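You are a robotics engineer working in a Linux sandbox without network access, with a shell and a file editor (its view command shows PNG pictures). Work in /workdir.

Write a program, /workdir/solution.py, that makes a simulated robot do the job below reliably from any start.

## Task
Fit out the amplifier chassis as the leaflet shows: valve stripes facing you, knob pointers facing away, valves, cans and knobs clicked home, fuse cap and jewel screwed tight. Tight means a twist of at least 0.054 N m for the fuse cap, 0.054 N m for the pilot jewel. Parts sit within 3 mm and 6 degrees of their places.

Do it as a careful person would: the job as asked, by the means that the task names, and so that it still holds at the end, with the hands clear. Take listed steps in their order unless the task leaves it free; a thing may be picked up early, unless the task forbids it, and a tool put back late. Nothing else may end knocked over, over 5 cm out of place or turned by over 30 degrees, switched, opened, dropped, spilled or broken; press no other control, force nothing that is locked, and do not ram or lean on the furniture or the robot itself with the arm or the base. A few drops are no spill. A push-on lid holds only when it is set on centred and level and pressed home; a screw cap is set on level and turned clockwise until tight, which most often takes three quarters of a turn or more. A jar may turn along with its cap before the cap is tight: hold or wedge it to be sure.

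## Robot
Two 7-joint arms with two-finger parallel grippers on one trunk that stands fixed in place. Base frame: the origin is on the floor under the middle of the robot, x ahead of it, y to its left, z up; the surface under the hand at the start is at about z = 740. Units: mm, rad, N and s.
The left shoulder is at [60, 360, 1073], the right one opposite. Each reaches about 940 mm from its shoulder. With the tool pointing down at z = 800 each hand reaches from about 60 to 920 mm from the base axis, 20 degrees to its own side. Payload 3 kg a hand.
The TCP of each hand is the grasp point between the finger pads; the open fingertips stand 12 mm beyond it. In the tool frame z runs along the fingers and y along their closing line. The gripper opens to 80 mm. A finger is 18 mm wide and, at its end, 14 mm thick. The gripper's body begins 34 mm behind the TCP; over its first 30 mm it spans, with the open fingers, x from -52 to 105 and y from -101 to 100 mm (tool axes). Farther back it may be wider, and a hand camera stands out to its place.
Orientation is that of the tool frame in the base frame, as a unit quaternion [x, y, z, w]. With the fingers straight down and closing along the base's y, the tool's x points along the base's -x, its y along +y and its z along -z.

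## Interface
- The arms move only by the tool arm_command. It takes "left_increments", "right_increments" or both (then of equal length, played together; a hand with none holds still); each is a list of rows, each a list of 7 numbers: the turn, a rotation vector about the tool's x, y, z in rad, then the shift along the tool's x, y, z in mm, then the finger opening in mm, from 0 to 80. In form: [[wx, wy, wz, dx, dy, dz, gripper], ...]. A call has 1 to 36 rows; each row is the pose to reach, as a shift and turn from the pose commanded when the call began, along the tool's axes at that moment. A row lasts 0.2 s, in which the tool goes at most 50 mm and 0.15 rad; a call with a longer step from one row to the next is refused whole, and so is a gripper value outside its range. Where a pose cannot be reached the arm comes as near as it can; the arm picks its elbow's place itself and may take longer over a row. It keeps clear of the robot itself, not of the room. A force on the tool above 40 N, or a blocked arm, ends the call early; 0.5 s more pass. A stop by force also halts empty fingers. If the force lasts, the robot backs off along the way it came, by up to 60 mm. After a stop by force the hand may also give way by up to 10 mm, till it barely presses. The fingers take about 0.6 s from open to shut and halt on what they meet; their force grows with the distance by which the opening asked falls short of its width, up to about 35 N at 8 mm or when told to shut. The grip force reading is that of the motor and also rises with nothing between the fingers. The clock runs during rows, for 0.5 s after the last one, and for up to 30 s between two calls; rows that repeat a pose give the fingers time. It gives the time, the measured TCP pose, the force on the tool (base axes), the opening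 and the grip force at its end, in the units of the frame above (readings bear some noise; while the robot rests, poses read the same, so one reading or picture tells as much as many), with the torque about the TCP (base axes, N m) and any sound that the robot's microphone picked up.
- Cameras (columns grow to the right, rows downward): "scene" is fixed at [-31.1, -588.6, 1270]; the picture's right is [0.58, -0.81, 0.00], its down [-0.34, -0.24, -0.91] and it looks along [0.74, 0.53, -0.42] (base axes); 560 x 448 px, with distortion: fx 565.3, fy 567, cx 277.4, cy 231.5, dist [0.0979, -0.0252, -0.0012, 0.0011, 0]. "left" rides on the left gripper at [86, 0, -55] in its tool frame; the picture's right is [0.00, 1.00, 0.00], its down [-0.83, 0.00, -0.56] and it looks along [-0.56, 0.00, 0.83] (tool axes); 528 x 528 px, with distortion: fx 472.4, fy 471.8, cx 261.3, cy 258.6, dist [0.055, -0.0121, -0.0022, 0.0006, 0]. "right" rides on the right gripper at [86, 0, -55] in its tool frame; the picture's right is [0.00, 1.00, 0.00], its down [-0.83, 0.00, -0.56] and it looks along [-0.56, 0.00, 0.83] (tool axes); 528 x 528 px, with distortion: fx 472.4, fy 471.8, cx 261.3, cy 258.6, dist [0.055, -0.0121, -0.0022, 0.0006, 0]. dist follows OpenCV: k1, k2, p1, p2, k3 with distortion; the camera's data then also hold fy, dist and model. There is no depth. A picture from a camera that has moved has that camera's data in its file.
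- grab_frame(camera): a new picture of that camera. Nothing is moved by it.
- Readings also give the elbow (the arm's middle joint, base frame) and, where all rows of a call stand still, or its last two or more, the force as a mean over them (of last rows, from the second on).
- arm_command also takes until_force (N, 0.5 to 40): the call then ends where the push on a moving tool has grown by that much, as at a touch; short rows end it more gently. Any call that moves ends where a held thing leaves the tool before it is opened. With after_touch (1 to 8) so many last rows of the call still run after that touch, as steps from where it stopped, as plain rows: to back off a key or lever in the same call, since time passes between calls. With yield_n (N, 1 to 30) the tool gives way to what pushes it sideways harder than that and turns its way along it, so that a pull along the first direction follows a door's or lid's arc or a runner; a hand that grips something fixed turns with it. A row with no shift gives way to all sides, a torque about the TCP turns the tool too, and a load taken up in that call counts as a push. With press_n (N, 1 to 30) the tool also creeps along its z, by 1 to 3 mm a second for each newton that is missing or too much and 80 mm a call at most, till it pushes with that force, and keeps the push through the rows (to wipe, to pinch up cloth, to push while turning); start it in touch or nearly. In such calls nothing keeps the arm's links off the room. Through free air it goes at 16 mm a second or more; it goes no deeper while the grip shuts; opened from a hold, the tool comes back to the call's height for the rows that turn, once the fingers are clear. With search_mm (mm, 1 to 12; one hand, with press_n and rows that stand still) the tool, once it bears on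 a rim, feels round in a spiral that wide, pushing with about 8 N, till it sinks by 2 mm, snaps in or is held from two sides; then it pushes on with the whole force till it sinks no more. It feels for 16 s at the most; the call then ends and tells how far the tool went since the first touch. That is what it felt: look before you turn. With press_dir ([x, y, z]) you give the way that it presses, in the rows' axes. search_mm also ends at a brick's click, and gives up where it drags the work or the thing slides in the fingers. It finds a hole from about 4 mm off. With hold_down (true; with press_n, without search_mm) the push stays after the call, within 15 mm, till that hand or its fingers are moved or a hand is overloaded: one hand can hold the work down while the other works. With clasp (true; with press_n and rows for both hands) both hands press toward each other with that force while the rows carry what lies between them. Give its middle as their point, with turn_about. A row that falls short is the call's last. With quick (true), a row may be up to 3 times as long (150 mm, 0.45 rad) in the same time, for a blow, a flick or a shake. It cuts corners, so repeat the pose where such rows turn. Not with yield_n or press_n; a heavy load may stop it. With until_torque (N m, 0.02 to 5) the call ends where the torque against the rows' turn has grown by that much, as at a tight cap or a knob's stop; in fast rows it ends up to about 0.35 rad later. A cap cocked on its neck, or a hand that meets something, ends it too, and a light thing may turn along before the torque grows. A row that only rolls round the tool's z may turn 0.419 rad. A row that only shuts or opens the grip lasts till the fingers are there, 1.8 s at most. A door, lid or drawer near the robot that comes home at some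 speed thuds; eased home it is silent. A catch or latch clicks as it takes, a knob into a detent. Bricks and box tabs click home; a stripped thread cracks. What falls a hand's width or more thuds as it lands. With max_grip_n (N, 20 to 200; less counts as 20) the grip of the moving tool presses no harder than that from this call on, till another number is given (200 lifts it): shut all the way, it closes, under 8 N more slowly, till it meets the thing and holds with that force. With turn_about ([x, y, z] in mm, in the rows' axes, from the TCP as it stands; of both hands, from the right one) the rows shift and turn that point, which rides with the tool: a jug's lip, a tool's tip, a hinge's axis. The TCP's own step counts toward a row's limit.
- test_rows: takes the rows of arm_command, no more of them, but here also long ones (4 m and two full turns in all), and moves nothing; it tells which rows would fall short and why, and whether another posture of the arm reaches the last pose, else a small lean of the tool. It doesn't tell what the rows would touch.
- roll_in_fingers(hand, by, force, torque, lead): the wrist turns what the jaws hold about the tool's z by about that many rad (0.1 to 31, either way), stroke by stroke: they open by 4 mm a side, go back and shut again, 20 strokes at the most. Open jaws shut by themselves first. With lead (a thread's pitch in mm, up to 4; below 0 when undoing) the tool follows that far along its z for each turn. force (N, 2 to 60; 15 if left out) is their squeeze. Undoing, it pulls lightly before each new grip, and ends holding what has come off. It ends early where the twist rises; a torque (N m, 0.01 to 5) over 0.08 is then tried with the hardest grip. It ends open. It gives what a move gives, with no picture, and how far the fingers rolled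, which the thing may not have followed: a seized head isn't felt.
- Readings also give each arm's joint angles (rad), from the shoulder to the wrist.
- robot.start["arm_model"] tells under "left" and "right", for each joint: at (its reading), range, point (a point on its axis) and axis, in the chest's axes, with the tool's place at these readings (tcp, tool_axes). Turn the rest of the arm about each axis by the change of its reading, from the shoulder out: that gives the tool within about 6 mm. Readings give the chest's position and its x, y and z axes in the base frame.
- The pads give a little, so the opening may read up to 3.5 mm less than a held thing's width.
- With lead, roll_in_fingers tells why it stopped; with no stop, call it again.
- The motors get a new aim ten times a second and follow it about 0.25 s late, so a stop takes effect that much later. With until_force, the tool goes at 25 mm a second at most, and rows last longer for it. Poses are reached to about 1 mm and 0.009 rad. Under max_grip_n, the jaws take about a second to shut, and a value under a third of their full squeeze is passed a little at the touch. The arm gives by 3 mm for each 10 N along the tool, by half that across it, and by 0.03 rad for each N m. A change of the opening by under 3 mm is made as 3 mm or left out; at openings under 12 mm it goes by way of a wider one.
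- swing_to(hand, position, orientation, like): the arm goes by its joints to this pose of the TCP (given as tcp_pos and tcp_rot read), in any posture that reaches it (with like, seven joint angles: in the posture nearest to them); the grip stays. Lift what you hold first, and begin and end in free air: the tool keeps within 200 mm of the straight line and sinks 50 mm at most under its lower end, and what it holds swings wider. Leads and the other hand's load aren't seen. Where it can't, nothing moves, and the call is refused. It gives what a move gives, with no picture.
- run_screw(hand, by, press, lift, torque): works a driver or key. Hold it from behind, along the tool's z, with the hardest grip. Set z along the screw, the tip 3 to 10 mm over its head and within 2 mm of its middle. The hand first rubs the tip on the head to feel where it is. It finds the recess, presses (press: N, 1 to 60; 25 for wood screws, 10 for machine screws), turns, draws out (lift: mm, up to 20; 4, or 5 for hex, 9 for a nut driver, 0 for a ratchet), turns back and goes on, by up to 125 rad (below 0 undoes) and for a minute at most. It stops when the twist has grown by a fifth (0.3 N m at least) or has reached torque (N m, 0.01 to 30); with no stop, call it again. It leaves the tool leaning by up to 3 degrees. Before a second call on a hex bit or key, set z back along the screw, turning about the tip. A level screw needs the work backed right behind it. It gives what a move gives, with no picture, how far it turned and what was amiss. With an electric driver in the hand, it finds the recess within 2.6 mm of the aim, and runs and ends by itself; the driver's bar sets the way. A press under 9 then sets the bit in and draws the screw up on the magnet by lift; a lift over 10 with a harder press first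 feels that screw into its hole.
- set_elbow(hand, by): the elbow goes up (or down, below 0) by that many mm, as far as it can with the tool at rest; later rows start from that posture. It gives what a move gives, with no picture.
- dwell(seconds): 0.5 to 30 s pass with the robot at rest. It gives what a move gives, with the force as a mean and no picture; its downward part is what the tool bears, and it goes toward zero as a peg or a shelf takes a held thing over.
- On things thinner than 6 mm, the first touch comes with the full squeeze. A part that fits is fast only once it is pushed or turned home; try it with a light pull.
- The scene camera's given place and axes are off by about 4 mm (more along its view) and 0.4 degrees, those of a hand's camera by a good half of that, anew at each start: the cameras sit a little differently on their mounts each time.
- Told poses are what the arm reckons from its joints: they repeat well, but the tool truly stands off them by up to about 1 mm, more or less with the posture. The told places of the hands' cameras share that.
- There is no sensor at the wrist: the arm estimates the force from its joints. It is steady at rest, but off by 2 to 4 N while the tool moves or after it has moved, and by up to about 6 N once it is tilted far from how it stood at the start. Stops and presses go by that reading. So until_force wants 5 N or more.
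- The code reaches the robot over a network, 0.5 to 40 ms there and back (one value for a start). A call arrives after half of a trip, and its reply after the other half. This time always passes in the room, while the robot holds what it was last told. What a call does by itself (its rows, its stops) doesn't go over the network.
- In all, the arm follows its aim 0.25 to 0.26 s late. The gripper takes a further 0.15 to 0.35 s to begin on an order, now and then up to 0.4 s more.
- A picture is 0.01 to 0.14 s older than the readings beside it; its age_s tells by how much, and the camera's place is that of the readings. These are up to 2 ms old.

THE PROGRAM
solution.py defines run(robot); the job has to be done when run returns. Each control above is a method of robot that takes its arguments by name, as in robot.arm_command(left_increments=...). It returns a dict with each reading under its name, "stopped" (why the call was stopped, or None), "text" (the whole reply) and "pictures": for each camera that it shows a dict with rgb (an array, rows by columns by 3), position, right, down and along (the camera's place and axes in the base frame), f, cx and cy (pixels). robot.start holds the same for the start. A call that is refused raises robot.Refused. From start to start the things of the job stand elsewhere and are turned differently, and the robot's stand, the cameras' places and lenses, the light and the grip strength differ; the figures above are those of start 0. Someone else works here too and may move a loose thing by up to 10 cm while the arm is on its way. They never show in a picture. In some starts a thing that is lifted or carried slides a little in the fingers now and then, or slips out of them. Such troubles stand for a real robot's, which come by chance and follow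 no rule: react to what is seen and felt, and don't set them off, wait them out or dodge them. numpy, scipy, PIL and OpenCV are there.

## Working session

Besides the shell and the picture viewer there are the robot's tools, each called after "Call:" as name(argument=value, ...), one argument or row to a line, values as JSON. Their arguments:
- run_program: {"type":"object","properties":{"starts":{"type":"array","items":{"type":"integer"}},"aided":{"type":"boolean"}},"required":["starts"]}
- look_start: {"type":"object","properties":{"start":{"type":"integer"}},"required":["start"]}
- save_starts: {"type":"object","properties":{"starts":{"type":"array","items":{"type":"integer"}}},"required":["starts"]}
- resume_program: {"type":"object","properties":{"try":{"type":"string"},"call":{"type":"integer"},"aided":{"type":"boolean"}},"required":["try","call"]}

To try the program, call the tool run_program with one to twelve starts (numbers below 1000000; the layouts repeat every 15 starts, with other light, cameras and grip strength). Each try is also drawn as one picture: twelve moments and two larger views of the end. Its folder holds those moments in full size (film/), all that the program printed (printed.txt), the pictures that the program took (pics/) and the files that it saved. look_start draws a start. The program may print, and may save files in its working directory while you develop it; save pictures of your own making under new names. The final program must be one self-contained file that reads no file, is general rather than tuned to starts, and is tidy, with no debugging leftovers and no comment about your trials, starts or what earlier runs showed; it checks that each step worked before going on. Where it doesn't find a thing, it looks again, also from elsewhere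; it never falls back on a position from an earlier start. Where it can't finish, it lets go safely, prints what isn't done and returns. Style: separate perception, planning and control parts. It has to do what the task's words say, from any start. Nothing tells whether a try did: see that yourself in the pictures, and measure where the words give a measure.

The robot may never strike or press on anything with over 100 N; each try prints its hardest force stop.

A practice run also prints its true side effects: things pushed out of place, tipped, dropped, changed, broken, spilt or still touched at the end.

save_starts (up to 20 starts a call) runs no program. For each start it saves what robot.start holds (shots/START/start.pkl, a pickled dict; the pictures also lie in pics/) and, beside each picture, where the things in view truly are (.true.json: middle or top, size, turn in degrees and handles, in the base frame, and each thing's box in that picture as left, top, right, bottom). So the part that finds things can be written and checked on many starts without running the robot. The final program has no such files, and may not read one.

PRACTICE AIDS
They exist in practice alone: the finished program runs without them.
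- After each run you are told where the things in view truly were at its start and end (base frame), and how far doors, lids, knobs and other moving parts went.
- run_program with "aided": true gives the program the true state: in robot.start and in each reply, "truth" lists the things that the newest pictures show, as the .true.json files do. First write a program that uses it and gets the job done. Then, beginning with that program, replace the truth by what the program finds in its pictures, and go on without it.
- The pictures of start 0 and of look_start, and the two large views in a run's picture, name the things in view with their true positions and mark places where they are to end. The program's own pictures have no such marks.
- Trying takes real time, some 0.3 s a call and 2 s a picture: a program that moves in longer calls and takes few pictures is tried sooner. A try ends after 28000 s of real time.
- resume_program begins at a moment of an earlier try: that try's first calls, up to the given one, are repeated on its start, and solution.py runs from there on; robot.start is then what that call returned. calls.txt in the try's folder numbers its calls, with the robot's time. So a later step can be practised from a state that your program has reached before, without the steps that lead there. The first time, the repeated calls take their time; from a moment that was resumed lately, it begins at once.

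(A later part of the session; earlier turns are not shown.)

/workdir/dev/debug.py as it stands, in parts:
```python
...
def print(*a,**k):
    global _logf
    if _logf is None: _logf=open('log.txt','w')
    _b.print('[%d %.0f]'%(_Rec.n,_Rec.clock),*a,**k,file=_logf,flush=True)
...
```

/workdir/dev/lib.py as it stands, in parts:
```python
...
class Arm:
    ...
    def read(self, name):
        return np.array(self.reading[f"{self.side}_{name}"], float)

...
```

Call:
run_program(
  starts=[112,113,114,115,116,117,118,119,120,121],
  aided=true,
)

```text
start 112: the program ran to its end; ended at 1728 s after 957 calls; force stops 0; side effects: none; picture: runs/014_start112/film.png
truly, at the start (base frame, mm): amplifier chassis middle [598.0, 75.0, 811.0], turned -90.0 degrees; mains fuse middle [631.0, -170.0, 768.0], turned -90.0 degrees; power valve middle [464.0, 117.0, 768.0], turned -33.0 degrees; power valve middle [449.0, 260.0, 768.0], turned -57.0 degrees; power valve middle [706.0, 401.0, 768.0], turned 137.0 degrees; power valve middle [751.0, 329.0, 768.0], turned 153.0 degrees; preamp valve middle [599.0, 521.0, 756.0], turned -114.0 degrees; preamp valve middle [677.0, 301.0, 768.0], turned 73.0 degrees; rectifier valve middle [532.0, 350.0, 768.0], turned 173.0 degrees; screening can middle [794.0, -200.0, 772.0], turned 35.0 degrees; screening can middle [555.0, -183.0, 772.0], turned -39.0 degrees; pointer knob middle [620.0, -257.0, 761.0], turned -88.0 degrees; pointer knob middle [733.0, -318.0, 754.0], turned -133.0 degrees; pointer knob middle [451.0, -155.0, 761.0], turned 23.0 degrees; pointer knob middle [675.0, -225.0, 761.0], turned -65.0 degrees; fuse cap middle [548.0, -288.0, 764.0], turned 11.0 degrees
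truly, at the end (base frame, mm): amplifier chassis middle [598.0, 75.0, 811.0], turned -90.0 degrees; power valve middle [663.0, -9.0, 858.0], turned -90.0 degrees; power valve middle [663.0, 47.0, 858.0], turned -90.0 degrees; power valve middle [663.0, 159.0, 858.0], turned -90.0 degrees; power valve middle [663.0, 103.0, 858.0], turned -90.0 degrees; rectifier valve middle [591.0, 19.0, 850.0], turned -90.0 degrees; screening can middle [590.0, 135.0, 847.0], turned 134.0 degrees; screening can middle [590.0, 215.0, 847.0], turned -159.0 degrees; pointer knob middle [528.0, 230.0, 815.0], turned -89.0 degrees; pointer knob middle [528.0, 56.0, 815.0], turned -88.0 degrees; pointer knob middle [528.0, 114.0, 815.0], turned -87.0 degrees; pointer knob middle [528.0, 172.0, 815.0], turned -90.0 degrees; fuse cap middle [590.0, -75.0, 828.0], turned -24.0 degrees; pilot jewel middle [528.0, -75.0, 818.0], turned -45.0 degrees; mailer left front ear middle [466.0, -550.0, 741.0], turned to -0.0 degrees (shut 90.0, open 0.0); plectrum tin middle [478.0, -380.0, 748.0], turned -84.0 degrees
truly, parts that move: mailer left front ear turns from 90 (shut) to 0 (open) degrees: -0 at the start, -0 to -0 on the way, -0 at the end

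start 113: the program ran to its end; ended at 1774 s after 1093 calls; force stops 0; side effects: none; picture: runs/014_start113/film.png
truly, at the start (base frame, mm): amplifier chassis middle [648.0, 75.0, 811.0], turned -90.0 degrees; mains fuse middle [681.0, -170.0, 768.0], turned -90.0 degrees; power valve middle [587.0, 444.0, 768.0], turned -6.0 degrees; power valve middle [493.0, 291.0, 768.0], turned 83.0 degrees; power valve middle [660.0, 418.0, 768.0], turned -14.0 degrees; power valve middle [755.0, 363.0, 768.0], turned -86.0 degrees; preamp valve middle [542.0, 493.0, 756.0], turned 61.0 degrees; preamp valve middle [692.0, 330.0, 793.0], turned -78.0 degrees; rectifier valve middle [498.0, 142.0, 768.0], turned -92.0 degrees; screening can middle [823.0, -196.0, 772.0], turned -156.0 degrees; screening can middle [650.0, -313.0, 772.0], turned 138.0 degrees; pointer knob middle [466.0, -163.0, 751.0], turned -91.0 degrees; pointer knob middle [512.0, -286.0, 761.0], turned -40.0 degrees; pointer knob middle [618.0, -232.0, 761.0], turned -122.0 degrees; pointer knob middle [706.0, -325.0, 751.0], turned -97.0 degrees; fuse cap middle [551.0, -183.0, 764.0], turned -134.0 degrees
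truly, at the end (base frame, mm): amplifier chassis middle [648.0, 75.0, 811.0], turned -90.0 degrees; power valve middle [712.0, 47.0, 858.0], turned -90.0 degrees; power valve middle [712.0, 159.0, 858.0], turned -90.0 degrees; power valve middle [712.0, 103.0, 858.0], turned -90.0 degrees; power valve middle [712.0, -9.0, 858.0], turned -90.0 degrees; rectifier valve middle [640.0, 19.0, 850.0], turned -90.0 degrees; screening can middle [640.0, 135.0, 847.0], turned -154.0 degrees; screening can middle [640.0, 215.0, 847.0], turned -161.0 degrees; pointer knob middle [578.0, 114.0, 815.0], turned -90.0 degrees; pointer knob middle [578.0, 172.0, 815.0], turned -90.0 degrees; pointer knob middle [578.0, 230.0, 815.0], turned -90.0 degrees; pointer knob middle [578.0, 56.0, 815.0], turned -88.0 degrees; fuse cap middle [640.0, -75.0, 828.0], turned 73.0 degrees; pilot jewel middle [578.0, -75.0, 818.0], turned 36.0 degrees

start 114: the program ran to its end; ended at 2147 s after 1206 calls; force stops 0; side effects: none; picture: runs/014_start114/film.png
truly, at the start (base frame, mm): amplifier chassis middle [548.0, 175.0, 811.0], turned -90.0 degrees; mains fuse middle [581.0, -70.0, 768.0], turned -90.0 degrees; power valve middle [406.0, 251.0, 768.0], turned -32.0 degrees; power valve middle [391.0, 380.0, 768.0], turned -105.0 degrees; power valve middle [605.0, 593.0, 756.0], turned 64.0 degrees; power valve middle [714.0, 429.0, 768.0], turned -137.0 degrees; preamp valve middle [704.0, 581.0, 756.0], turned -75.0 degrees; preamp valve middle [633.0, 413.0, 767.0], turned 4.0 degrees; rectifier valve middle [515.0, 463.0, 768.0], turned -91.0 degrees; screening can middle [724.0, -116.0, 772.0], turned -67.0 degrees; screening can middle [405.0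, -6.0, 772.0], turned 107.0 degrees; pointer knob middle [365.0, -142.0, 754.0], turned -16.0 degrees; pointer knob middle [528.0, -191.0, 761.0], turned -51.0 degrees; pointer knob middle [610.0, -219.0, 749.0], turned 31.0 degrees; fuse cap middle [545.0, -101.0, 764.0], turned 21.0 degrees; pilot jewel middle [497.0, -142.0, 762.0], turned -168.0 degrees
truly, at the end (base frame, mm): amplifier chassis middle [548.0, 175.0, 811.0], turned -90.0 degrees; power valve middle [612.0, 147.0, 858.0], turned -90.0 degrees; power valve middle [612.0, 203.0, 858.0], turned -90.0 degrees; power valve middle [613.0, 259.0, 858.0], turned -90.0 degrees; power valve middle [613.0, 91.0, 858.0], turned -90.0 degrees; preamp valve middle [541.0, 235.0, 844.0], turned -90.0 degrees; rectifier valve middle [541.0, 119.0, 852.0], turned -90.0 degrees; screening can middle [540.0, 235.0, 847.0], turned 4.0 degrees; screening can middle [540.0, 315.0, 847.0], turned -161.0 degrees; pointer knob middle [478.0, 156.0, 815.0], turned -89.0 degrees; pointer knob middle [478.0, 214.0, 815.0], turned -92.0 degrees; fuse cap middle [540.0, 25.0, 828.0], turned -167.0 degrees; pilot jewel middle [478.0, 25.0, 820.0], turned -37.0 degrees; mailer left front ear middle [416.0, -450.0, 741.0], turned to -0.0 degrees (shut 90.0, open 0.0); mailer front wall middle [415.0, -585.0, 741.0], turned to 0.0 degrees (shut 90.0, open 0.0)
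truly, parts that move: mailer left front ear turns from 90 (shut) to 0 (open) degrees: -0 at the start, -0 to -0 on the way, -0 at the end; mailer front wall turns from 90 (shut) to 0 (open) degrees: 0 at the start, 0 to 0 on the way, 0 at the end

start 115: the program ran to its end; ended at 2156 s after 989 calls; force stops 0; side effects: va power1 broken; picture: runs/014_start115/film.png
truly, at the start (base frame, mm): amplifier chassis middle [549.0, 138.0, 811.0], turned -91.0 degrees; mains fuse middle [580.0, -107.0, 768.0], turned -91.0 degrees; power valve middle [708.0, 444.0, 768.0], turned 2.0 degrees; power valve middle [394.0, 349.0, 768.0], turned 92.0 degrees; power valve middle [520.0, 357.0, 768.0], turned -82.0 degrees; power valve middle [743.0, 389.0, 768.0], turned 163.0 degrees; preamp valve middle [492.0, 439.0, 768.0], turned 76.0 degrees; preamp valve middle [596.0, 393.0, 793.0], turned -79.0 degrees; rectifier valve middle [421.0, 613.0, 756.0], turned -106.0 degrees; screening can middle [685.0, -132.0, 772.0], turned -162.0 degrees; screening can middle [412.0, -238.0, 772.0], turned -94.0 degrees; pointer knob middle [515.0, -161.0, 761.0], turned -105.0 degrees; pointer knob middle [389.0, 136.0, 761.0], turned 110.0 degrees; pointer knob middle [414.0, 186.0, 761.0], turned 10.0 degrees; pointer knob middle [403.0, 4.0, 761.0], turned 97.0 degrees; fuse cap middle [466.0, -161.0, 764.0], turned 83.0 degrees
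truly, at the end (base frame, mm): amplifier chassis middle [549.0, 138.0, 811.0], turned -91.0 degrees; mains fuse middle [580.0, -107.0, 768.0], turned -91.0 degrees; power valve middle [613.0, 222.0, 858.0], turned -91.0 degrees; power valve middle [-8975.0, 346.0, -60030.0], turned -102.0 degrees; power valve middle [614.0, 109.0, 858.0], turned -91.0 degrees; power valve middle [613.0, 165.0, 858.0], turned -91.0 degrees; preamp valve middle [492.0, 439.0, 768.0], turned 76.0 degrees; preamp valve middle [596.0, 393.0, 793.0], turned -79.0 degrees; rectifier valve middle [421.0, 613.0, 756.0], turned -106.0 degrees; screening can middle [709.0, -174.0, 773.0], turned -61.0 degrees; screening can middle [412.0, -238.0, 772.0], turned -94.0 degrees; pointer knob middle [515.0, -161.0, 761.0], turned -105.0 degrees; pointer knob middle [389.0, 136.0, 761.0], turned 110.0 degrees; pointer knob middle [414.0, 186.0, 761.0], turned 10.0 degrees; pointer knob middle [403.0, 4.0, 761.0], turned 97.0 degrees; fuse cap middle [466.0, -161.0, 764.0], turned 83.0 degrees
GAVE UP power valve at (62, -84)

start 116: the program ran to its end; ended at 1765 s after 1046 calls; force stops 0; side effects: none; picture: runs/014_start116/film.png
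truly, at the start (base frame, mm): amplifier chassis middle [648.0, 75.0, 811.0], turned -90.0 degrees; mains fuse middle [681.0, -170.0, 768.0], turned -90.0 degrees; power valve middle [479.0, 78.0, 768.0], turned 117.0 degrees; power valve middle [493.0, 384.0, 768.0], turned -172.0 degrees; power valve middle [731.0, 477.0, 756.0], turned 81.0 degrees; power valve middle [795.0, 360.0, 768.0], turned -177.0 degrees; preamp valve middle [509.0, 148.0, 768.0], turned 114.0 degrees; preamp valve middle [696.0, 364.0, 768.0], turned -114.0 degrees; rectifier valve middle [520.0, 243.0, 768.0], turned -7.0 degrees; screening can middle [758.0, -164.0, 772.0], turned -160.0 degrees; screening can middle [582.0, -303.0, 772.0], turned -141.0 degrees; pointer knob middle [799.0, -320.0, 751.0], turned 4.0 degrees; pointer knob middle [483.0, 13.0, 761.0], turned 99.0 degrees; pointer knob middle [501.0, -144.0, 761.0], turned 76.0 degrees; pointer knob middle [457.0, -279.0, 751.0], turned -10.0 degrees; fuse cap middle [806.0, -232.0, 764.0], turned -58.0 degrees
truly, at the end (base frame, mm): amplifier chassis middle [648.0, 75.0, 811.0], turned -90.0 degrees; power valve middle [713.0, 159.0, 858.0], turned -90.0 degrees; power valve middle [712.0, -9.0, 858.0], turned -90.0 degrees; screening can middle [640.0, 135.0, 847.0], turned -30.0 degrees; screening can middle [640.0, 215.0, 847.0], turned -159.0 degrees; pointer knob middle [578.0, 56.0, 815.0], turned -86.0 degrees; pointer knob middle [578.0, 114.0, 815.0], turned -88.0 degrees; pointer knob middle [578.0, 230.0, 815.0], turned -92.0 degrees; pointer knob middle [578.0, 172.0, 815.0], turned -91.0 degrees

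start 117: the program ran to its end; ended at 1588 s after 973 calls; force stops 0; side effects: none; picture: runs/014_start117/film.png
truly, at the start (base frame, mm): amplifier chassis middle [698.0, -25.0, 811.0], turned -90.0 degrees; mains fuse middle [731.0, -270.0, 768.0], turned -90.0 degrees; power valve middle [806.0, 342.0, 768.0], turned -65.0 degrees; power valve middle [873.0, 302.0, 768.0], turned 51.0 degrees; power valve middle [764.0, 275.0, 768.0], turned -69.0 degrees; power valve middle [814.0, 230.0, 807.0], turned -96.0 degrees; preamp valve middle [672.0, 270.0, 768.0], turned 87.0 degrees; preamp valve middle [742.0, 230.0, 793.0], turned -78.0 degrees; rectifier valve middle [529.0, 79.0, 767.0], turned 114.0 degrees; screening can middle [788.0, -296.0, 772.0], turned 133.0 degrees; screening can middle [885.0, -427.0, 768.0], turned -90.0 degrees; pointer knob middle [501.0, -257.0, 751.0], turned -92.0 degrees; pointer knob middle [547.0, -123.0, 761.0], turned -159.0 degrees; pointer knob middle [534.0, -344.0, 761.0], turned -118.0 degrees; pointer knob middle [570.0, -385.0, 761.0], turned 7.0 degrees; fuse cap middle [535.0, -83.0, 764.0], turned 83.0 degrees
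truly, at the end (base frame, mm): amplifier chassis middle [698.0, -25.0, 811.0], turned -90.0 degrees; power valve middle [762.0, -53.0, 858.0], turned -90.0 degrees; power valve middle [762.0, 3.0, 858.0], turned -90.0 degrees; power valve middle [762.0, -109.0, 858.0], turned -90.0 degrees; power valve middle [763.0, 59.0, 858.0], turned -90.0 degrees; rectifier valve middle [691.0, -81.0, 850.0], turned -90.0 degrees; screening can middle [690.0, 115.0, 847.0], turned -40.0 degrees; screening can middle [690.0, 35.0, 847.0], turned -32.0 degrees; pointer knob middle [628.0, -44.0, 815.0], turned -89.0 degrees; pointer knob middle [628.0, 14.0, 815.0], turned -89.0 degrees; pointer knob middle [628.0, 130.0, 815.0], turned -91.0 degrees; pointer knob middle [628.0, 72.0, 815.0], turned -90.0 degrees; fuse cap middle [690.0, -175.0, 828.0], turned -42.0 degrees; pilot jewel middle [628.0, -175.0, 818.0], turned -120.0 degrees

start 118: the program ran to its end; ended at 1686 s after 983 calls; force stops 0; side effects: none; picture: runs/014_start118/film.png
truly, at the start (base frame, mm): amplifier chassis middle [498.0, -25.0, 811.0], turned -90.0 degrees; mains fuse middle [531.0, -270.0, 768.0], turned -90.0 degrees; power valve middle [624.0, 375.0, 756.0], turned 97.0 degrees; power valve middle [616.0, 329.0, 768.0], turned -69.0 degrees; power valve middle [677.0, 259.0, 768.0], turned 27.0 degrees; preamp valve middle [549.0, 364.0, 765.0], turned 112.0 degrees; preamp valve middle [590.0, 251.0, 768.0], turned -39.0 degrees; screening can middle [583.0, -299.0, 772.0], turned 52.0 degrees; screening can middle [652.0, -399.0, 772.0], turned -115.0 degrees; pointer knob middle [423.0, -420.0, 751.0], turned 7.0 degrees; pointer knob middle [364.0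, -91.0, 761.0], turned 21.0 degrees; pointer knob middle [418.0, -321.0, 761.0], turned -64.0 degrees; fuse cap middle [578.0, -373.0, 764.0], turned -13.0 degrees; pilot jewel middle [368.0, -180.0, 762.0], turned 69.0 degrees; tuner box middle [483.0, -478.0, 749.0], turned -3.0 degrees; leaflet middle [752.0, -25.0, 885.0], turned -90.0 degrees
truly, at the end (base frame, mm): amplifier chassis middle [498.0, -25.0, 811.0], turned -90.0 degrees; power valve middle [562.0, -109.0, 858.0], turned -90.0 degrees; power valve middle [562.0, -53.0, 858.0], turned -90.0 degrees; power valve middle [562.0, 3.0, 858.0], turned -90.0 degrees; power valve middle [562.0, 59.0, 858.0], turned -90.0 degrees; rectifier valve middle [492.0, -81.0, 852.0], turned -90.0 degrees; screening can middle [490.0, 35.0, 847.0], turned 149.0 degrees; screening can middle [490.0, 115.0, 847.0], turned -159.0 degrees; pointer knob middle [428.0, -44.0, 815.0], turned -88.0 degrees; pointer knob middle [428.0, 14.0, 815.0], turned -88.0 degrees; pointer knob middle [428.0, 72.0, 815.0], turned -90.0 degrees; pointer knob middle [428.0, 130.0, 815.0], turned -91.0 degrees; fuse cap middle [490.0, -175.0, 828.0], turned 71.0 degrees; pilot jewel middle [428.0, -175.0, 818.0], turned -28.0 degrees; plectrum tin middle [378.0, -480.0, 748.0], turned -84.0 degrees; tuner box middle [483.0, -478.0, 749.0], turned -3.0 degrees

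start 119: the program ran to its end; ended at 1345 s after 551 calls; force stops 0; side effects: none; picture: runs/014_start119/film.png
truly, at the start (base frame, mm): amplifier chassis middle [498.0, -25.0, 811.0], turned -90.0 degrees; mains fuse middle [531.0, -270.0, 768.0], turned -90.0 degrees; power valve middle [349.0, -79.0, 768.0], turned -65.0 degrees; power valve middle [409.0, 428.0, 756.0], turned 138.0 degrees; power valve middle [347.0, 321.0, 768.0], turned -70.0 degrees; power valve middle [681.0, 269.0, 768.0], turned 22.0 degrees; preamp valve middle [619.0, 321.0, 767.0], turned -18.0 degrees; preamp valve middle [542.0, 230.0, 793.0], turned -78.0 degrees; rectifier valve middle [336.0, 43.0, 768.0], turned -83.0 degrees; screening can middle [620.0, -300.0, 772.0], turned -153.0 degrees; screening can middle [633.0, -442.0, 760.0], turned -93.0 degrees; pointer knob middle [523.0, -308.0, 761.0], turned -41.0 degrees; pointer knob middle [663.0, -374.0, 761.0], turned -108.0 degrees; pointer knob middle [405.0, -387.0, 761.0], turned 85.0 degrees; pointer knob middle [315.0, -397.0, 754.0], turned -122.0 degrees; fuse cap middle [373.0, -230.0, 764.0], turned -3.0 degrees
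truly, at the end (base frame, mm): amplifier chassis middle [498.0, -25.0, 811.0], turned -90.0 degrees; mains fuse middle [531.0, -270.0, 768.0], turned -90.0 degrees; power valve middle [563.0, -110.0, 859.0], turned -90.0 degrees; power valve middle [562.0, -53.0, 858.0], turned -90.0 degrees; power valve middle [563.0, 3.0, 859.0], turned -90.0 degrees; power valve middle [563.0, 59.0, 858.0], turned -90.0 degrees; preamp valve middle [496.0, 186.0, 768.0], turned 92.0 degrees; preamp valve middle [491.0, 115.0, 844.0], turned -90.0 degrees; rectifier valve middle [490.0, -81.0, 850.0], turned -90.0 degrees; screening can middle [620.0, -300.0, 772.0], turned -153.0 degrees; screening can middle [633.0, -442.0, 760.0], turned -93.0 degrees; pointer knob middle [523.0, -308.0, 761.0], turned -41.0 degrees; pointer knob middle [663.0, -374.0, 761.0], turned -108.0 degrees; pointer knob middle [405.0, -387.0, 761.0], turned 85.0 degrees; pointer knob middle [315.0, -397.0, 754.0], turned -122.0 degrees; fuse cap middle [373.0, -230.0, 764.0], turned -3.0 degrees
GAVE UP preamp valve at (-10, 60)

start 120: the program ran to its end; ended at 1769 s after 977 calls; force stops 0; side effects: none; picture: runs/014_start120/film.png
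truly, at the start (base frame, mm): amplifier chassis middle [648.0, 25.0, 811.0], turned -90.0 degrees; mains fuse middle [681.0, -220.0, 768.0], turned -90.0 degrees; power valve middle [694.0, 439.0, 756.0], turned 82.0 degrees; power valve middle [802.0, 375.0, 768.0], turned 30.0 degrees; power valve middle [499.0, 173.0, 768.0], turned -144.0 degrees; power valve middle [764.0, 280.0, 807.0], turned -96.0 degrees; preamp valve middle [487.0, 116.0, 768.0], turned 78.0 degrees; preamp valve middle [837.0, 275.0, 767.0], turned -66.0 degrees; rectifier valve middle [673.0, 310.0, 769.0], turned -58.0 degrees; screening can middle [786.0, -259.0, 772.0], turned 56.0 degrees; screening can middle [772.0, -370.0, 769.0], turned -90.0 degrees; pointer knob middle [482.0, -277.0, 761.0], turned 154.0 degrees; pointer knob middle [616.0, -246.0, 761.0], turned 145.0 degrees; pointer knob middle [465.0, -117.0, 751.0], turned 86.0 degrees; pointer knob middle [653.0, -319.0, 761.0], turned 179.0 degrees; fuse cap middle [646.0, -196.0, 764.0], turned 97.0 degrees
truly, at the end (base frame, mm): amplifier chassis middle [648.0, 25.0, 811.0], turned -90.0 degrees; power valve middle [712.0, -3.0, 858.0], turned -90.0 degrees; power valve middle [712.0, 53.0, 858.0], turned -90.0 degrees; power valve middle [712.0, 109.0, 858.0], turned -90.0 degrees; power valve middle [712.0, -59.0, 858.0], turned -90.0 degrees; preamp valve middle [640.0, 165.0, 844.0], turned -90.0 degrees; preamp valve middle [640.0, 85.0, 844.0], turned -90.0 degrees; rectifier valve middle [640.0, -31.0, 850.0], turned -90.0 degrees; screening can middle [640.0, 85.0, 847.0], turned -175.0 degrees; screening can middle [640.0, 165.0, 847.0], turned -152.0 degrees; pointer knob middle [578.0, 64.0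, 815.0], turned -88.0 degrees; pointer knob middle [578.0, 122.0, 815.0], turned -90.0 degrees; pointer knob middle [578.0, 6.0, 815.0], turned -90.0 degrees; pointer knob middle [578.0, 180.0, 815.0], turned -92.0 degrees; fuse cap middle [640.0, -125.0, 828.0], turned 62.0 degrees; pilot jewel middle [578.0, -125.0, 818.0], turned -94.0 degrees

start 121: the program ran to its end; ended at 1947 s after 1188 calls; force stops 0; side effects: none; picture: runs/014_start121/film.png
truly, at the start (base frame, mm): amplifier chassis middle [502.0, -21.0, 811.0], turned -91.0 degrees; mains fuse middle [531.0, -266.0, 768.0], turned -91.0 degrees; power valve middle [359.0, 15.0, 768.0], turned 180.0 degrees; power valve middle [384.0, 181.0, 768.0], turned 3.0 degrees; power valve middle [627.0, 268.0, 768.0], turned 65.0 degrees; power valve middle [622.0, 232.0, 807.0], turned -98.0 degrees; preamp valve middle [731.0, 296.0, 768.0], turned 30.0 degrees; preamp valve middle [550.0, 233.0, 793.0], turned -79.0 degrees; rectifier valve middle [604.0, 377.0, 756.0], turned 88.0 degrees; screening can middle [590.0, -279.0, 772.0], turned -100.0 degrees; screening can middle [337.0, -287.0, 772.0], turned 19.0 degrees; pointer knob middle [574.0, -373.0, 761.0], turned -10.0 degrees; pointer knob middle [355.0, -361.0, 761.0], turned 105.0 degrees; pointer knob middle [332.0, -412.0, 749.0], turned -91.0 degrees; pointer knob middle [701.0, -372.0, 761.0], turned 157.0 degrees; fuse cap middle [473.0, -284.0, 764.0], turned -1.0 degrees
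truly, at the end (base frame, mm): amplifier chassis middle [502.0, -21.0, 811.0], turned -91.0 degrees; power valve middle [565.0, -106.0, 858.0], turned -91.0 degrees; power valve middle [568.0, 62.0, 858.0], turned -91.0 degrees; power valve middle [565.0, -50.0, 858.0], turned -91.0 degrees; power valve middle [566.0, 6.0, 858.0], turned -91.0 degrees; rectifier valve middle [494.0, -76.0, 851.0], turned -91.0 degrees; screening can middle [495.0, 39.0, 847.0], turned -161.0 degrees; screening can middle [496.0, 119.0, 847.0], turned -35.0 degrees; pointer knob middle [435.0, 135.0, 815.0], turned -92.0 degrees; pointer knob middle [433.0, 20.0, 815.0], turned -89.0 degrees; pointer knob middle [432.0, -38.0, 815.0], turned -90.0 degrees; pointer knob middle [434.0, 77.0, 815.0], turned -91.0 degrees; fuse cap middle [491.0, -171.0, 828.0], turned 24.0 degrees; pilot jewel middle [429.0, -169.0, 818.0], turned 163.0 degrees; plectrum tin middle [378.0, -480.0, 748.0], turned -84.0 degrees; tuner box middle [483.0, -478.0, 749.0], turned -3.0 degrees
```

```bash
cd /workdir/dev; cp -r src ../tmp/src_014; cat sl.sh; for s in 112 113 114 115 116 117 118 119 120 121; do echo "#### $s"; grep -v "^\[[0-9 ]*\]  *\(grip\|mine\|elbow\|PICK\|track\|descent\|take\|visits\|touch\|pressing\|pressed\|SEATED\|=====\|stroke\|>>\|left chassis\|right chassis\|loose\)" ../runs/014_start$s/log.txt | cut -c1-150 | awk '{k=$0; sub(/^\[[0-9 ]*\] /,"",k); if(k!=p) print; p=k}' | head -24; done
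```

```text
# short log of a run: bash sl.sh 012_start103
grep -v "grip \|track\|descent\|take \|pressing\|guest s\|visits\|touch\|pressed 0\|stroke\|heard: snap'\]$\|   mine" /workdir/runs/$1/log.txt | cut -c1-190 | sed 's/np.float64//g'
#### 112
[386 742] DRAG ('left', array([ 77.7, 229. ,  -9.9]), array([121.4, 223.9,  -9.9]))
[397 780] DRAG ('left', array([101.7, 222.3,  -9.6]), array([121.6, 219.8,  -9.6]))
[466 911] screening can at (-10, 140): the screening can has been moved
[897 1632] DRAG ('right', array([ 128.2, -387.3,  -30.5]), array([ 135.2, -412.4,  -30.5]))
[957 1728] All parts are fitted.
[957 1728] real 4162 cpu 243 peak MB 331
#### 113
[1093 1774] All parts are fitted.
[1093 1774] real 4267 cpu 197 peak MB 341
#### 114
[127 258] power valve at (62, 28): the power valve cannot be made out in the left hand
[162 326] travel short right [40. 45.] [1.0, 0.71, 0.26, 1.66, -1.05, 0.99, -1.42]
[162 326] detour right
[180 380] power valve at (62, -28): the power valve left the right hand
[203 439] travel short right [19. 14.] [1.35, 0.86, 0.02, 1.48, -1.0, 1.29, -1.18]
[203 439] detour right
[1007 1796] DRAG ('right', array([-189.4, -313.6,  -30.8]), array([-178.8, -346.4,  -30.8]))
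[1160 2071] pointer knob at (-72, -19): the pointer knob left the left hand
[1206 2147] All parts are fitted.
[1206 2147] real 4973 cpu 281 peak MB 341
#### 115
[66 138] power valve at (62, 84): the power valve left the right hand
[101 255] power valve at (62, 84): the power valve left the left hand
[165 439] power valve at (62, 84): the power valve is not where it was
[312 728] DRAG ('left', array([-33.5, 213.8,  -8.1]), array([-94.5, 220.2,  -8.1]))
[418 950] power valve at (62, -84): the power valve is not where it was
[988 2144] GAVE UP power valve at (62, -84)
[989 2156] Not done: power valve at (62, -84), rectifier valve at (-10, -56), preamp valve at (-10, 140), preamp valve at (-10, 60), screening can at 
[989 2156] real 4138 cpu 728 peak MB 356
#### 116
[251 463] power valve at (62, -84): the power valve cannot be made out in the left hand
[286 534] DRAG ('left', array([-129.8,  167.7,   -7.9]), array([-128.1,  187.7,   -7.9]))
[316 595] rectifier valve at (-10, -56): the rectifier valve cannot be made out in the left hand
[831 1416] pointer knob at (-72, 155): the pointer knob has been moved
[1046 1765] All parts are fitted.
[1046 1765] real 4187 cpu 217 peak MB 338
#### 117
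[973 1588] All parts are fitted.
[973 1588] real 4027 cpu 146 peak MB 329
#### 118
[428 789] screening can at (-10, 60): the screening can has been moved
[778 1360] pointer knob at (-72, 97): the pointer knob has slid in the fingers
[983 1686] All parts are fitted.
[983 1686] real 4161 cpu 196 peak MB 328
#### 119
[282 570] meet: the left arm has no way to go
[355 696] preamp valve at (-10, 140): the preamp valve left the right hand
[409 792] DRAG None
[409 792] preamp valve at (-10, 60): the preamp valve cannot be got at
[413 808] DRAG None
[413 808] preamp valve at (-10, 60): the preamp valve cannot be got at
[417 823] DRAG None
[417 823] preamp valve at (-10, 60): the preamp valve cannot be got at
[421 838] DRAG None
[421 838] preamp valve at (-10, 60): the preamp valve cannot be got at
[425 853] DRAG None
[425 853] preamp valve at (-10, 60): the preamp valve cannot be got at
[429 870] DRAG None
[429 870] preamp valve at (-10, 60): the preamp valve cannot be got at
[433 885] DRAG None
[433 885] preamp valve at (-10, 60): the preamp valve cannot be got at
[437 900] DRAG None
[437 900] preamp valve at (-10, 60): the preamp valve cannot be got at
[441 915] DRAG None
[441 915] preamp valve at (-10, 60): the preamp valve cannot be got at
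[445 930] DRAG None
[445 930] preamp valve at (-10, 60): the preamp valve cannot be got at
[449 946] DRAG None
[449 946] preamp valve at (-10, 60): the preamp valve cannot be got at
#### 120
[353 658] DRAG ('left', array([187. , 244.8, -10.5]), array([178.7, 270.5, -10.5]))
[364 698] DRAG ('left', array([183. , 253.2,  -9.9]), array([188. , 287.2,  -9.9]))
[542 1026] pilot jewel at (-72, -150): the pilot jewel left the right hand
[822 1495] pointer knob at (-72, 155): the pointer knob at (-72, 155) did not sit right
[930 1688] pointer knob at (-72, -19): the pointer knob left the left hand
[977 1769] All parts are fitted.
[977 1769] real 4118 cpu 252 peak MB 343
#### 121
[683 1097] screening can at (-10, 140): the screening can left the left hand
[711 1158] screening can at (-10, 140): the screening can has been moved
[1188 1947] All parts are fitted.
[1188 1947] real 4524 cpu 225 peak MB 341
```

```bash
cd /workdir/dev && for s in 114 118 121 117; do echo "### $s"; awk '/===== rectifier/,/===== preamp/' ../runs/014_start$s/log.txt | tail -12 | cut -c1-210; done; echo; awk '/===== pilot/,/===== fuse cap/' ../runs/014_start114/log.txt | cut -c1-200
```

```text
### 114
[363 714] take right rectifier valve opening 31.7
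[368 720] grip right 1 agree 0.66 moved [ 0.9  0.2 -0.2] 0.5 deg s71 p-0 r12
[368 720]    mine rectifier [-109.4  -89.2  110.9] ax [-0.01, -0.94, 0.34] mk 19 | err [ 0.5 -0.9  2.9] true yaw 161.0 tilt 70 my tilt 70
[370 726] grip right 1 agree 0.63 moved [-0.5  0.   0.2] 0.2 deg s71 p-1 r11
[370 726]    mine rectifier [ -9.7 -55.8  70.4] ax [0.0, -0.0, 1.0] mk -180 | err [-0.8  0.3  2.4] true yaw -90.0 tilt 1 my tilt 0
[376 732] touch at 6.5 nudge (0, 0) [-0.4  0.8  1.8]
[377 734]    >> arm_command ['heard: snap']
[377 734]    pressing [-6.6 -4.  25.8] [-0.19, 0.07, 0.02]
[378 736] pressed 0 to 0.8 ['heard: snap'] [-3.  -0.5 11. ]
[381 739] SEATED rectifier valve at (-10, -56) agree 0.59 off [-0.  -0.1  0.7] tilt 0.8 yaw -0.1
[381 739]    mine rectifier [ -9.4 -55.7  45.7] ax [0.01, 0.01, 1.0] mk 180 | err [-0.4  0.4  2.7] true yaw -90.0 tilt 1 my tilt 1
[381 739] ===== preamp valve at (-10, 140)
### 118
[273 522]    mine rectifier [-109.2    7.5  100.9] ax [-0.01, 0.61, 0.79] mk 119 | err [-0.7 -0.6  0.6] true yaw -161.0 tilt 37 my tilt 38
[274 523] elbow left rise 17 off [1.43, -0.03, -1.43, 0.0, -0.02, -0.03, 0.01] moved [0.71, 0.15]
[276 528] elbow left rise 89 off [0.24, 0.01, -0.26, -0.0, 0.14, 0.01, -0.1] moved [1.1, 0.16]
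[277 528] grip left 1 agree 0.57 moved [ 0.1 -0.  -0.1] 0.2 deg s70 p-1 r-10
[277 528]    mine rectifier [ -9.1 -56.2  71.7] ax [-0.01, -0.0, 1.0] mk 180 | err [-0.5 -0.3  1.4] true yaw -90.0 tilt 0 my tilt 1
[284 536] touch at 5.9 nudge (0, 0) [-1.1  0.8  1.3]
[285 538]    >> arm_command ['heard: snap']
[285 538]    pressing [-3.3  5.7 25.4] [0.08, 0.12, 0.02]
[286 540] pressed 0 to 0.2 ['heard: snap'] [1.1 1.  8.8]
[289 543] SEATED rectifier valve at (-10, -56) agree 0.50 off [0.2 0.6 0.1] tilt 0.3 yaw 0.1
[289 543]    mine rectifier [-10.  -56.7  45.1] ax [0.01, -0.0, 1.0] mk -180 | err [-0.2 -1.4 -0.6] true yaw -90.0 tilt 0 my tilt 0
[289 543] ===== preamp valve at (-10, 140)
### 121
[267 492] elbow right rise 10 off [-0.09, -0.0, 0.07, 0.0, 0.04, 0.0, -0.05] moved [0.28, 0.16]
[268 492] grip left 1 agree 0.52 moved [ 0.6  0.2 -0.4] 0.2 deg s70 p-0 r12
[268 492]    mine rectifier [-108.7    2.9  106.6] ax [-0.0, 0.7, 0.71] mk 33 | err [ 0.6 -0.4 -0.3] true yaw 140.0 tilt 44 my tilt 45
[270 498] grip left 1 agree 0.56 moved [ 0.5 -0.1 -0.6] 0.6 deg s69 p-1 r12
[270 498]    mine rectifier [-10.3 -55.5  72.9] ax [-0.02, 0.0, 1.0] mk 179 | err [ 0.2 -0.2  0. ] true yaw -91.0 tilt 0 my tilt 1
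[277 505] touch at 5.8 nudge (0, 0) [-1.2 -0.  -1.2]
[278 507]    >> arm_command ['heard: snap']
[278 507]    pressing [-6.8  5.9 27.2] [0.42, 0.11, -0.06]
[279 509] pressed 0 to 0.1 ['heard: snap'] [-3.1  1.6  7.3]
[282 512] SEATED rectifier valve at (-10, -56) agree 0.48 off [0.3 0.2 0.1] tilt 0.5 yaw 0.1
[282 512]    mine rectifier [ -9.9 -56.3  45.1] ax [0.01, -0.0, 1.0] mk -180 | err [-0.8  0.6  0.4] true yaw -91.0 tilt 1 my tilt 1
[282 512] ===== preamp valve at (-10, 140)
### 117
[398 656] take left rectifier valve opening 32.2
[403 663] grip left 1 agree 0.61 moved [ 0.8  0.2 -0.7] 0.4 deg s71 p-0 r0
[403 663]    mine rectifier [-109.4   10.2  108.6] ax [-0.0, 0.71, 0.71] mk -76 | err [-0.1  0.2  0.9] true yaw 7.0 tilt 45 my tilt 45
[405 667] grip left 1 agree 0.54 moved [-0.6 -0.1  0.2] 0.5 deg s71 p-1 r0
[405 667]    mine rectifier [ -9.7 -56.7  69.9] ax [-0.01, 0.0, 1.0] mk 179 | err [-0.3  0.5  0.2] true yaw -91.0 tilt 0 my tilt 0
[410 673] touch at 6.1 nudge (0, 0) [-0.2 -2.6  0.5]
[411 675]    >> arm_command ['heard: snap']
[411 675]    pressing [-6.5  4.  25.9] [0.6, 0.06, 0.1]
[412 676] pressed 0 to -0.4 ['heard: snap'] [-1.5  0.5 12. ]
[415 680] SEATED rectifier valve at (-10, -56) agree 0.47 off [-0.1 -0.1 -0.1] tilt 0.2 yaw 0.1
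[415 680]    mine rectifier [ -9.8 -56.   44.9] ax [0.0, -0.0, 1.0] mk -180 | err [ 0.1 -0.1  0.3] true yaw -90.0 tilt 0 my tilt 0
[415 680] ===== preamp valve at (-10, 140)

[707 1283] ===== pilot jewel at (-72, -150)
[711 1290]    mine pilot [ -51.5 -317.2  -43. ] ax [-0.0, -0.0, 1.0] mk ?0 | err [ 0.8 -0.1  2. ] true yaw -168.0 tilt 0 my tilt 0
[711 1290] PICK ('left', 's12 p0 r60', np.float64(33.7), 'cost 1.3 effort 0.0')
[714 1296] elbow left rise 10 off [-0.32, 0.04, 0.36, -0.01, -0.36, 0.03, 0.22] moved [0.36, 0.11]
[715 1296] track agree 0.52 colour 0.56 moved [ 0.2 -0.1  0.1]
[719 1301] descent short 0.5
[720 1302] take left pilot jewel opening 18.7
[722 1304] grip left 1 agree 0.67 moved [-0.1  0.1 -0.2] 0.7 deg s12 p-1 r60
[722 1304]    mine pilot [ -50.6 -316.9   28.1] ax [0.01, 0.01, 1.0] mk ?0 | err [0.8 0.9 0.1] true yaw -167.0 tilt 0 my tilt 1
[724 1310] grip left 1 agree 0.64 moved [ 0.9 -0.   2.4] 0.5 deg s14 p-0 r60
[724 1310]    mine pilot [ -72.  -151.3   34.4] ax [0.01, 0.01, 1.0] mk ?170 | err [-0.1 -0.4  0.4] true yaw 4.0 tilt 0 my tilt 1
[729 1316] touch at 3.5 nudge (0, 0) [ 0.1 -1.4 -1.1]
[731 1319] stroke from 0 tight False [ 1.7  0.5 -2.2] ['heard: snap']
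[735 1327] stroke from 60 tight False [ 0.1  1.1 -2. ] ['heard: snap']
[739 1335] stroke from 120 tight False [ 0.6 -1.9 -0.6] ['heard: snap']
[743 1343] stroke from 180 tight False [ 0.8 -1.6 -1.8] ['heard: snap']
[747 1351] stroke from 240 tight False [ 0.7  0.8 -0.8] ['heard: snap']
[751 1360] stroke from 300 tight False [ 1.6 -0.6 -3.2] ['heard: snap']
[755 1368] stroke from 360 tight False [-0.1  0.2 -0.6] ['heard: snap']
[759 1377] stroke from 420 tight False [ 0.  -1.2 -2.2] ['heard: snap']
[763 1384] stroke from 480 tight False [ 1.3 -1.8 -1. ] ['heard: snap']
[767 1392] stroke from 540 tight False [-0.5 -2.  -2.2] ['heard: snap']
[771 1401] stroke from 600 tight False [ 0.3  0.  -1.8] ['heard: snap']
[775 1409] stroke from 660 tight False [-0.   0.2 -1. ] ['heard: snap']
[776 1422]    >> roll_in_fingers ['fingers rolled: 0.14', 'strokes: 2', 'stopped: the twist at the wrist rose to the torque asked for']
[780 1429] stroke from 720 tight True [ 0.  -1.6 -2.1] ['heard: snap']
[783 1431] SEATED pilot jewel at (-72, -150) agree 0.59 off [ 1.5 -0.6  0.7] tilt 0.2 yaw 0.0
[783 1431]    mine pilot [ -70.5 -150.6   13.7] ax [-0.0, 0.0, 1.0] mk ?0 | err [ 0.2 -0.4  0.7] true yaw -37.0 tilt 0 my tilt 0
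[783 1431] ===== fuse cap at (-10, -150)
```

```bash
cd /workdir/dev && cat > t_screw.py <<'EOF'
import sys,glob,re
for f in sorted(glob.glob(f'/workdir/runs/{sys.argv[1]}_start*/log.txt')):
    L=open(f).read().split('\n'); last=None
    for i,l in enumerate(L):
        if 'stroke from 0 ' in l:
            a=[x for x in L[:i] if 'mine' in x][-1]; j=next(k for k in range(i,len(L)) if 'SEATED' in L[k]); b=L[j+1]
            st=[int(x.split('from')[1].split()[0]) for x in L[i:j] if 'stroke from' in x]; rolls=[re.search(r'rolled: ([-\d.]+)',x).group(1) for x in L[i:j] if 'fingers rolled' in x]
            y=[re.search(r'true yaw ([-\d.]+)',x) for x in (a,b)]; touch=[x for x in L[:i] if 'touch at' in x][-1].split('at')[1].split()[0]
            print(f[-11:-8],L[j].split()[3],'touch',touch,'stroke',st[1],'last',st[-1],rolls,'turned mod 360',(float(y[0].group(1))-float(y[1].group(1))+180)%360-180 if all(y) else None,L[j].split('agree')[1],b.split('err')[-1][:18])
EOF
python3 t_screw.py 014
```

```text
112 pilot touch 3.3 stroke 60 last 720 ['0.035'] turned mod 360 None  0.64 off [ 0.4 -0.4  0.1] tilt 0.2 yaw -0.0  [0.8 0.1 0.5] tru
112 fuse touch 2.7 stroke 30 last 720 ['0.017'] turned mod 360 0.0  0.50 off [-0.4 -0.6 -0.1] tilt 0.7 yaw -0.0  [0.  0.1 0.3] tru
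113 pilot touch 3.1 stroke 60 last 720 ['0.017'] turned mod 360 None  0.66 off [-0.4  0.2  0.3] tilt 0.3 yaw 0.0 [624 1072]    mine
113 fuse touch 2.3 stroke 30 last 720 ['0.017'] turned mod 360 0.0  0.56 off [-0.3 -0.1 -0.3] tilt 0.3 yaw -0.0  [-0.1 -0.3 -0.7] 
114 pilot touch 3.5 stroke 60 last 720 ['0.14'] turned mod 360 41.0  0.59 off [ 1.5 -0.6  0.7] tilt 0.2 yaw 0.0  [ 0.2 -0.4  0.7] 
114 fuse touch 2.8 stroke 30 last 720 ['0.017'] turned mod 360 0.0  0.53 off [ 0.4 -0.9 -0.2] tilt 0.7 yaw -0.0  [ 0.2 -0.7  1.8] 
116 pilot touch 3.3 stroke 60 last 720 ['0.0'] turned mod 360 -1.0  0.63 off [ 0.2 -0.3  0.2] tilt 0.3 yaw -0.0  [-0.8  0.2 -0.1] 
116 fuse touch 2.0 stroke 30 last 720 ['0.017'] turned mod 360 1.0  0.48 off [-0.2 -0.3 -0. ] tilt 0.4 yaw -0.0  [-1.1  0.  -0.2] 
117 pilot touch 2.7 stroke 60 last 720 ['0.017'] turned mod 360 None  0.62 off [ 0.2 -0.7 -0.1] tilt 0.4 yaw 0.0 [689 1126]    mine
117 fuse touch 2.1 stroke 30 last 720 ['0.017'] turned mod 360 0.0  0.52 off [ 0.2 -1.  -0.2] tilt 1.3 yaw 0.0  [-0.  -0.9  0.2] 
118 pilot touch 3.4 stroke 60 last 720 ['0.017'] turned mod 360 0.0  0.58 off [ 0.3 -0.   0.1] tilt 0.3 yaw 0.0  [-0.3 -0.5 -0.6] 
118 fuse touch 2.6 stroke 30 last 720 ['0.017'] turned mod 360 0.0  0.55 off [-0.5 -0.2 -0.2] tilt 0.5 yaw 0.0  [-1.  -0.8 -0.9] 
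120 pilot touch 3.1 stroke 60 last 720 ['0.017'] turned mod 360 0.0  0.61 off [0.2 0.2 0.2] tilt 0.3 yaw -0.0  [-0.   0.2  0.8] 
120 fuse touch 2.4 stroke 30 last 720 ['0.017'] turned mod 360 1.0  0.56 off [-0.2 -0.3 -0.3] tilt 0.3 yaw 0.0  [-0.3 -0.3  0.2] 
121 pilot touch 2.8 stroke 60 last 720 ['0.035'] turned mod 360 None  0.69 off [-0.4 -0.4  0.2] tilt 0.5 yaw -0.0 [924 1522]    mine
121 fuse touch 2.4 stroke 30 last 720 ['0.017'] turned mod 360 0.0  0.49 off [-0.1 -0.5 -0.1] tilt 1.0 yaw -0.0  [0.4 0.7 0.2] tru
```

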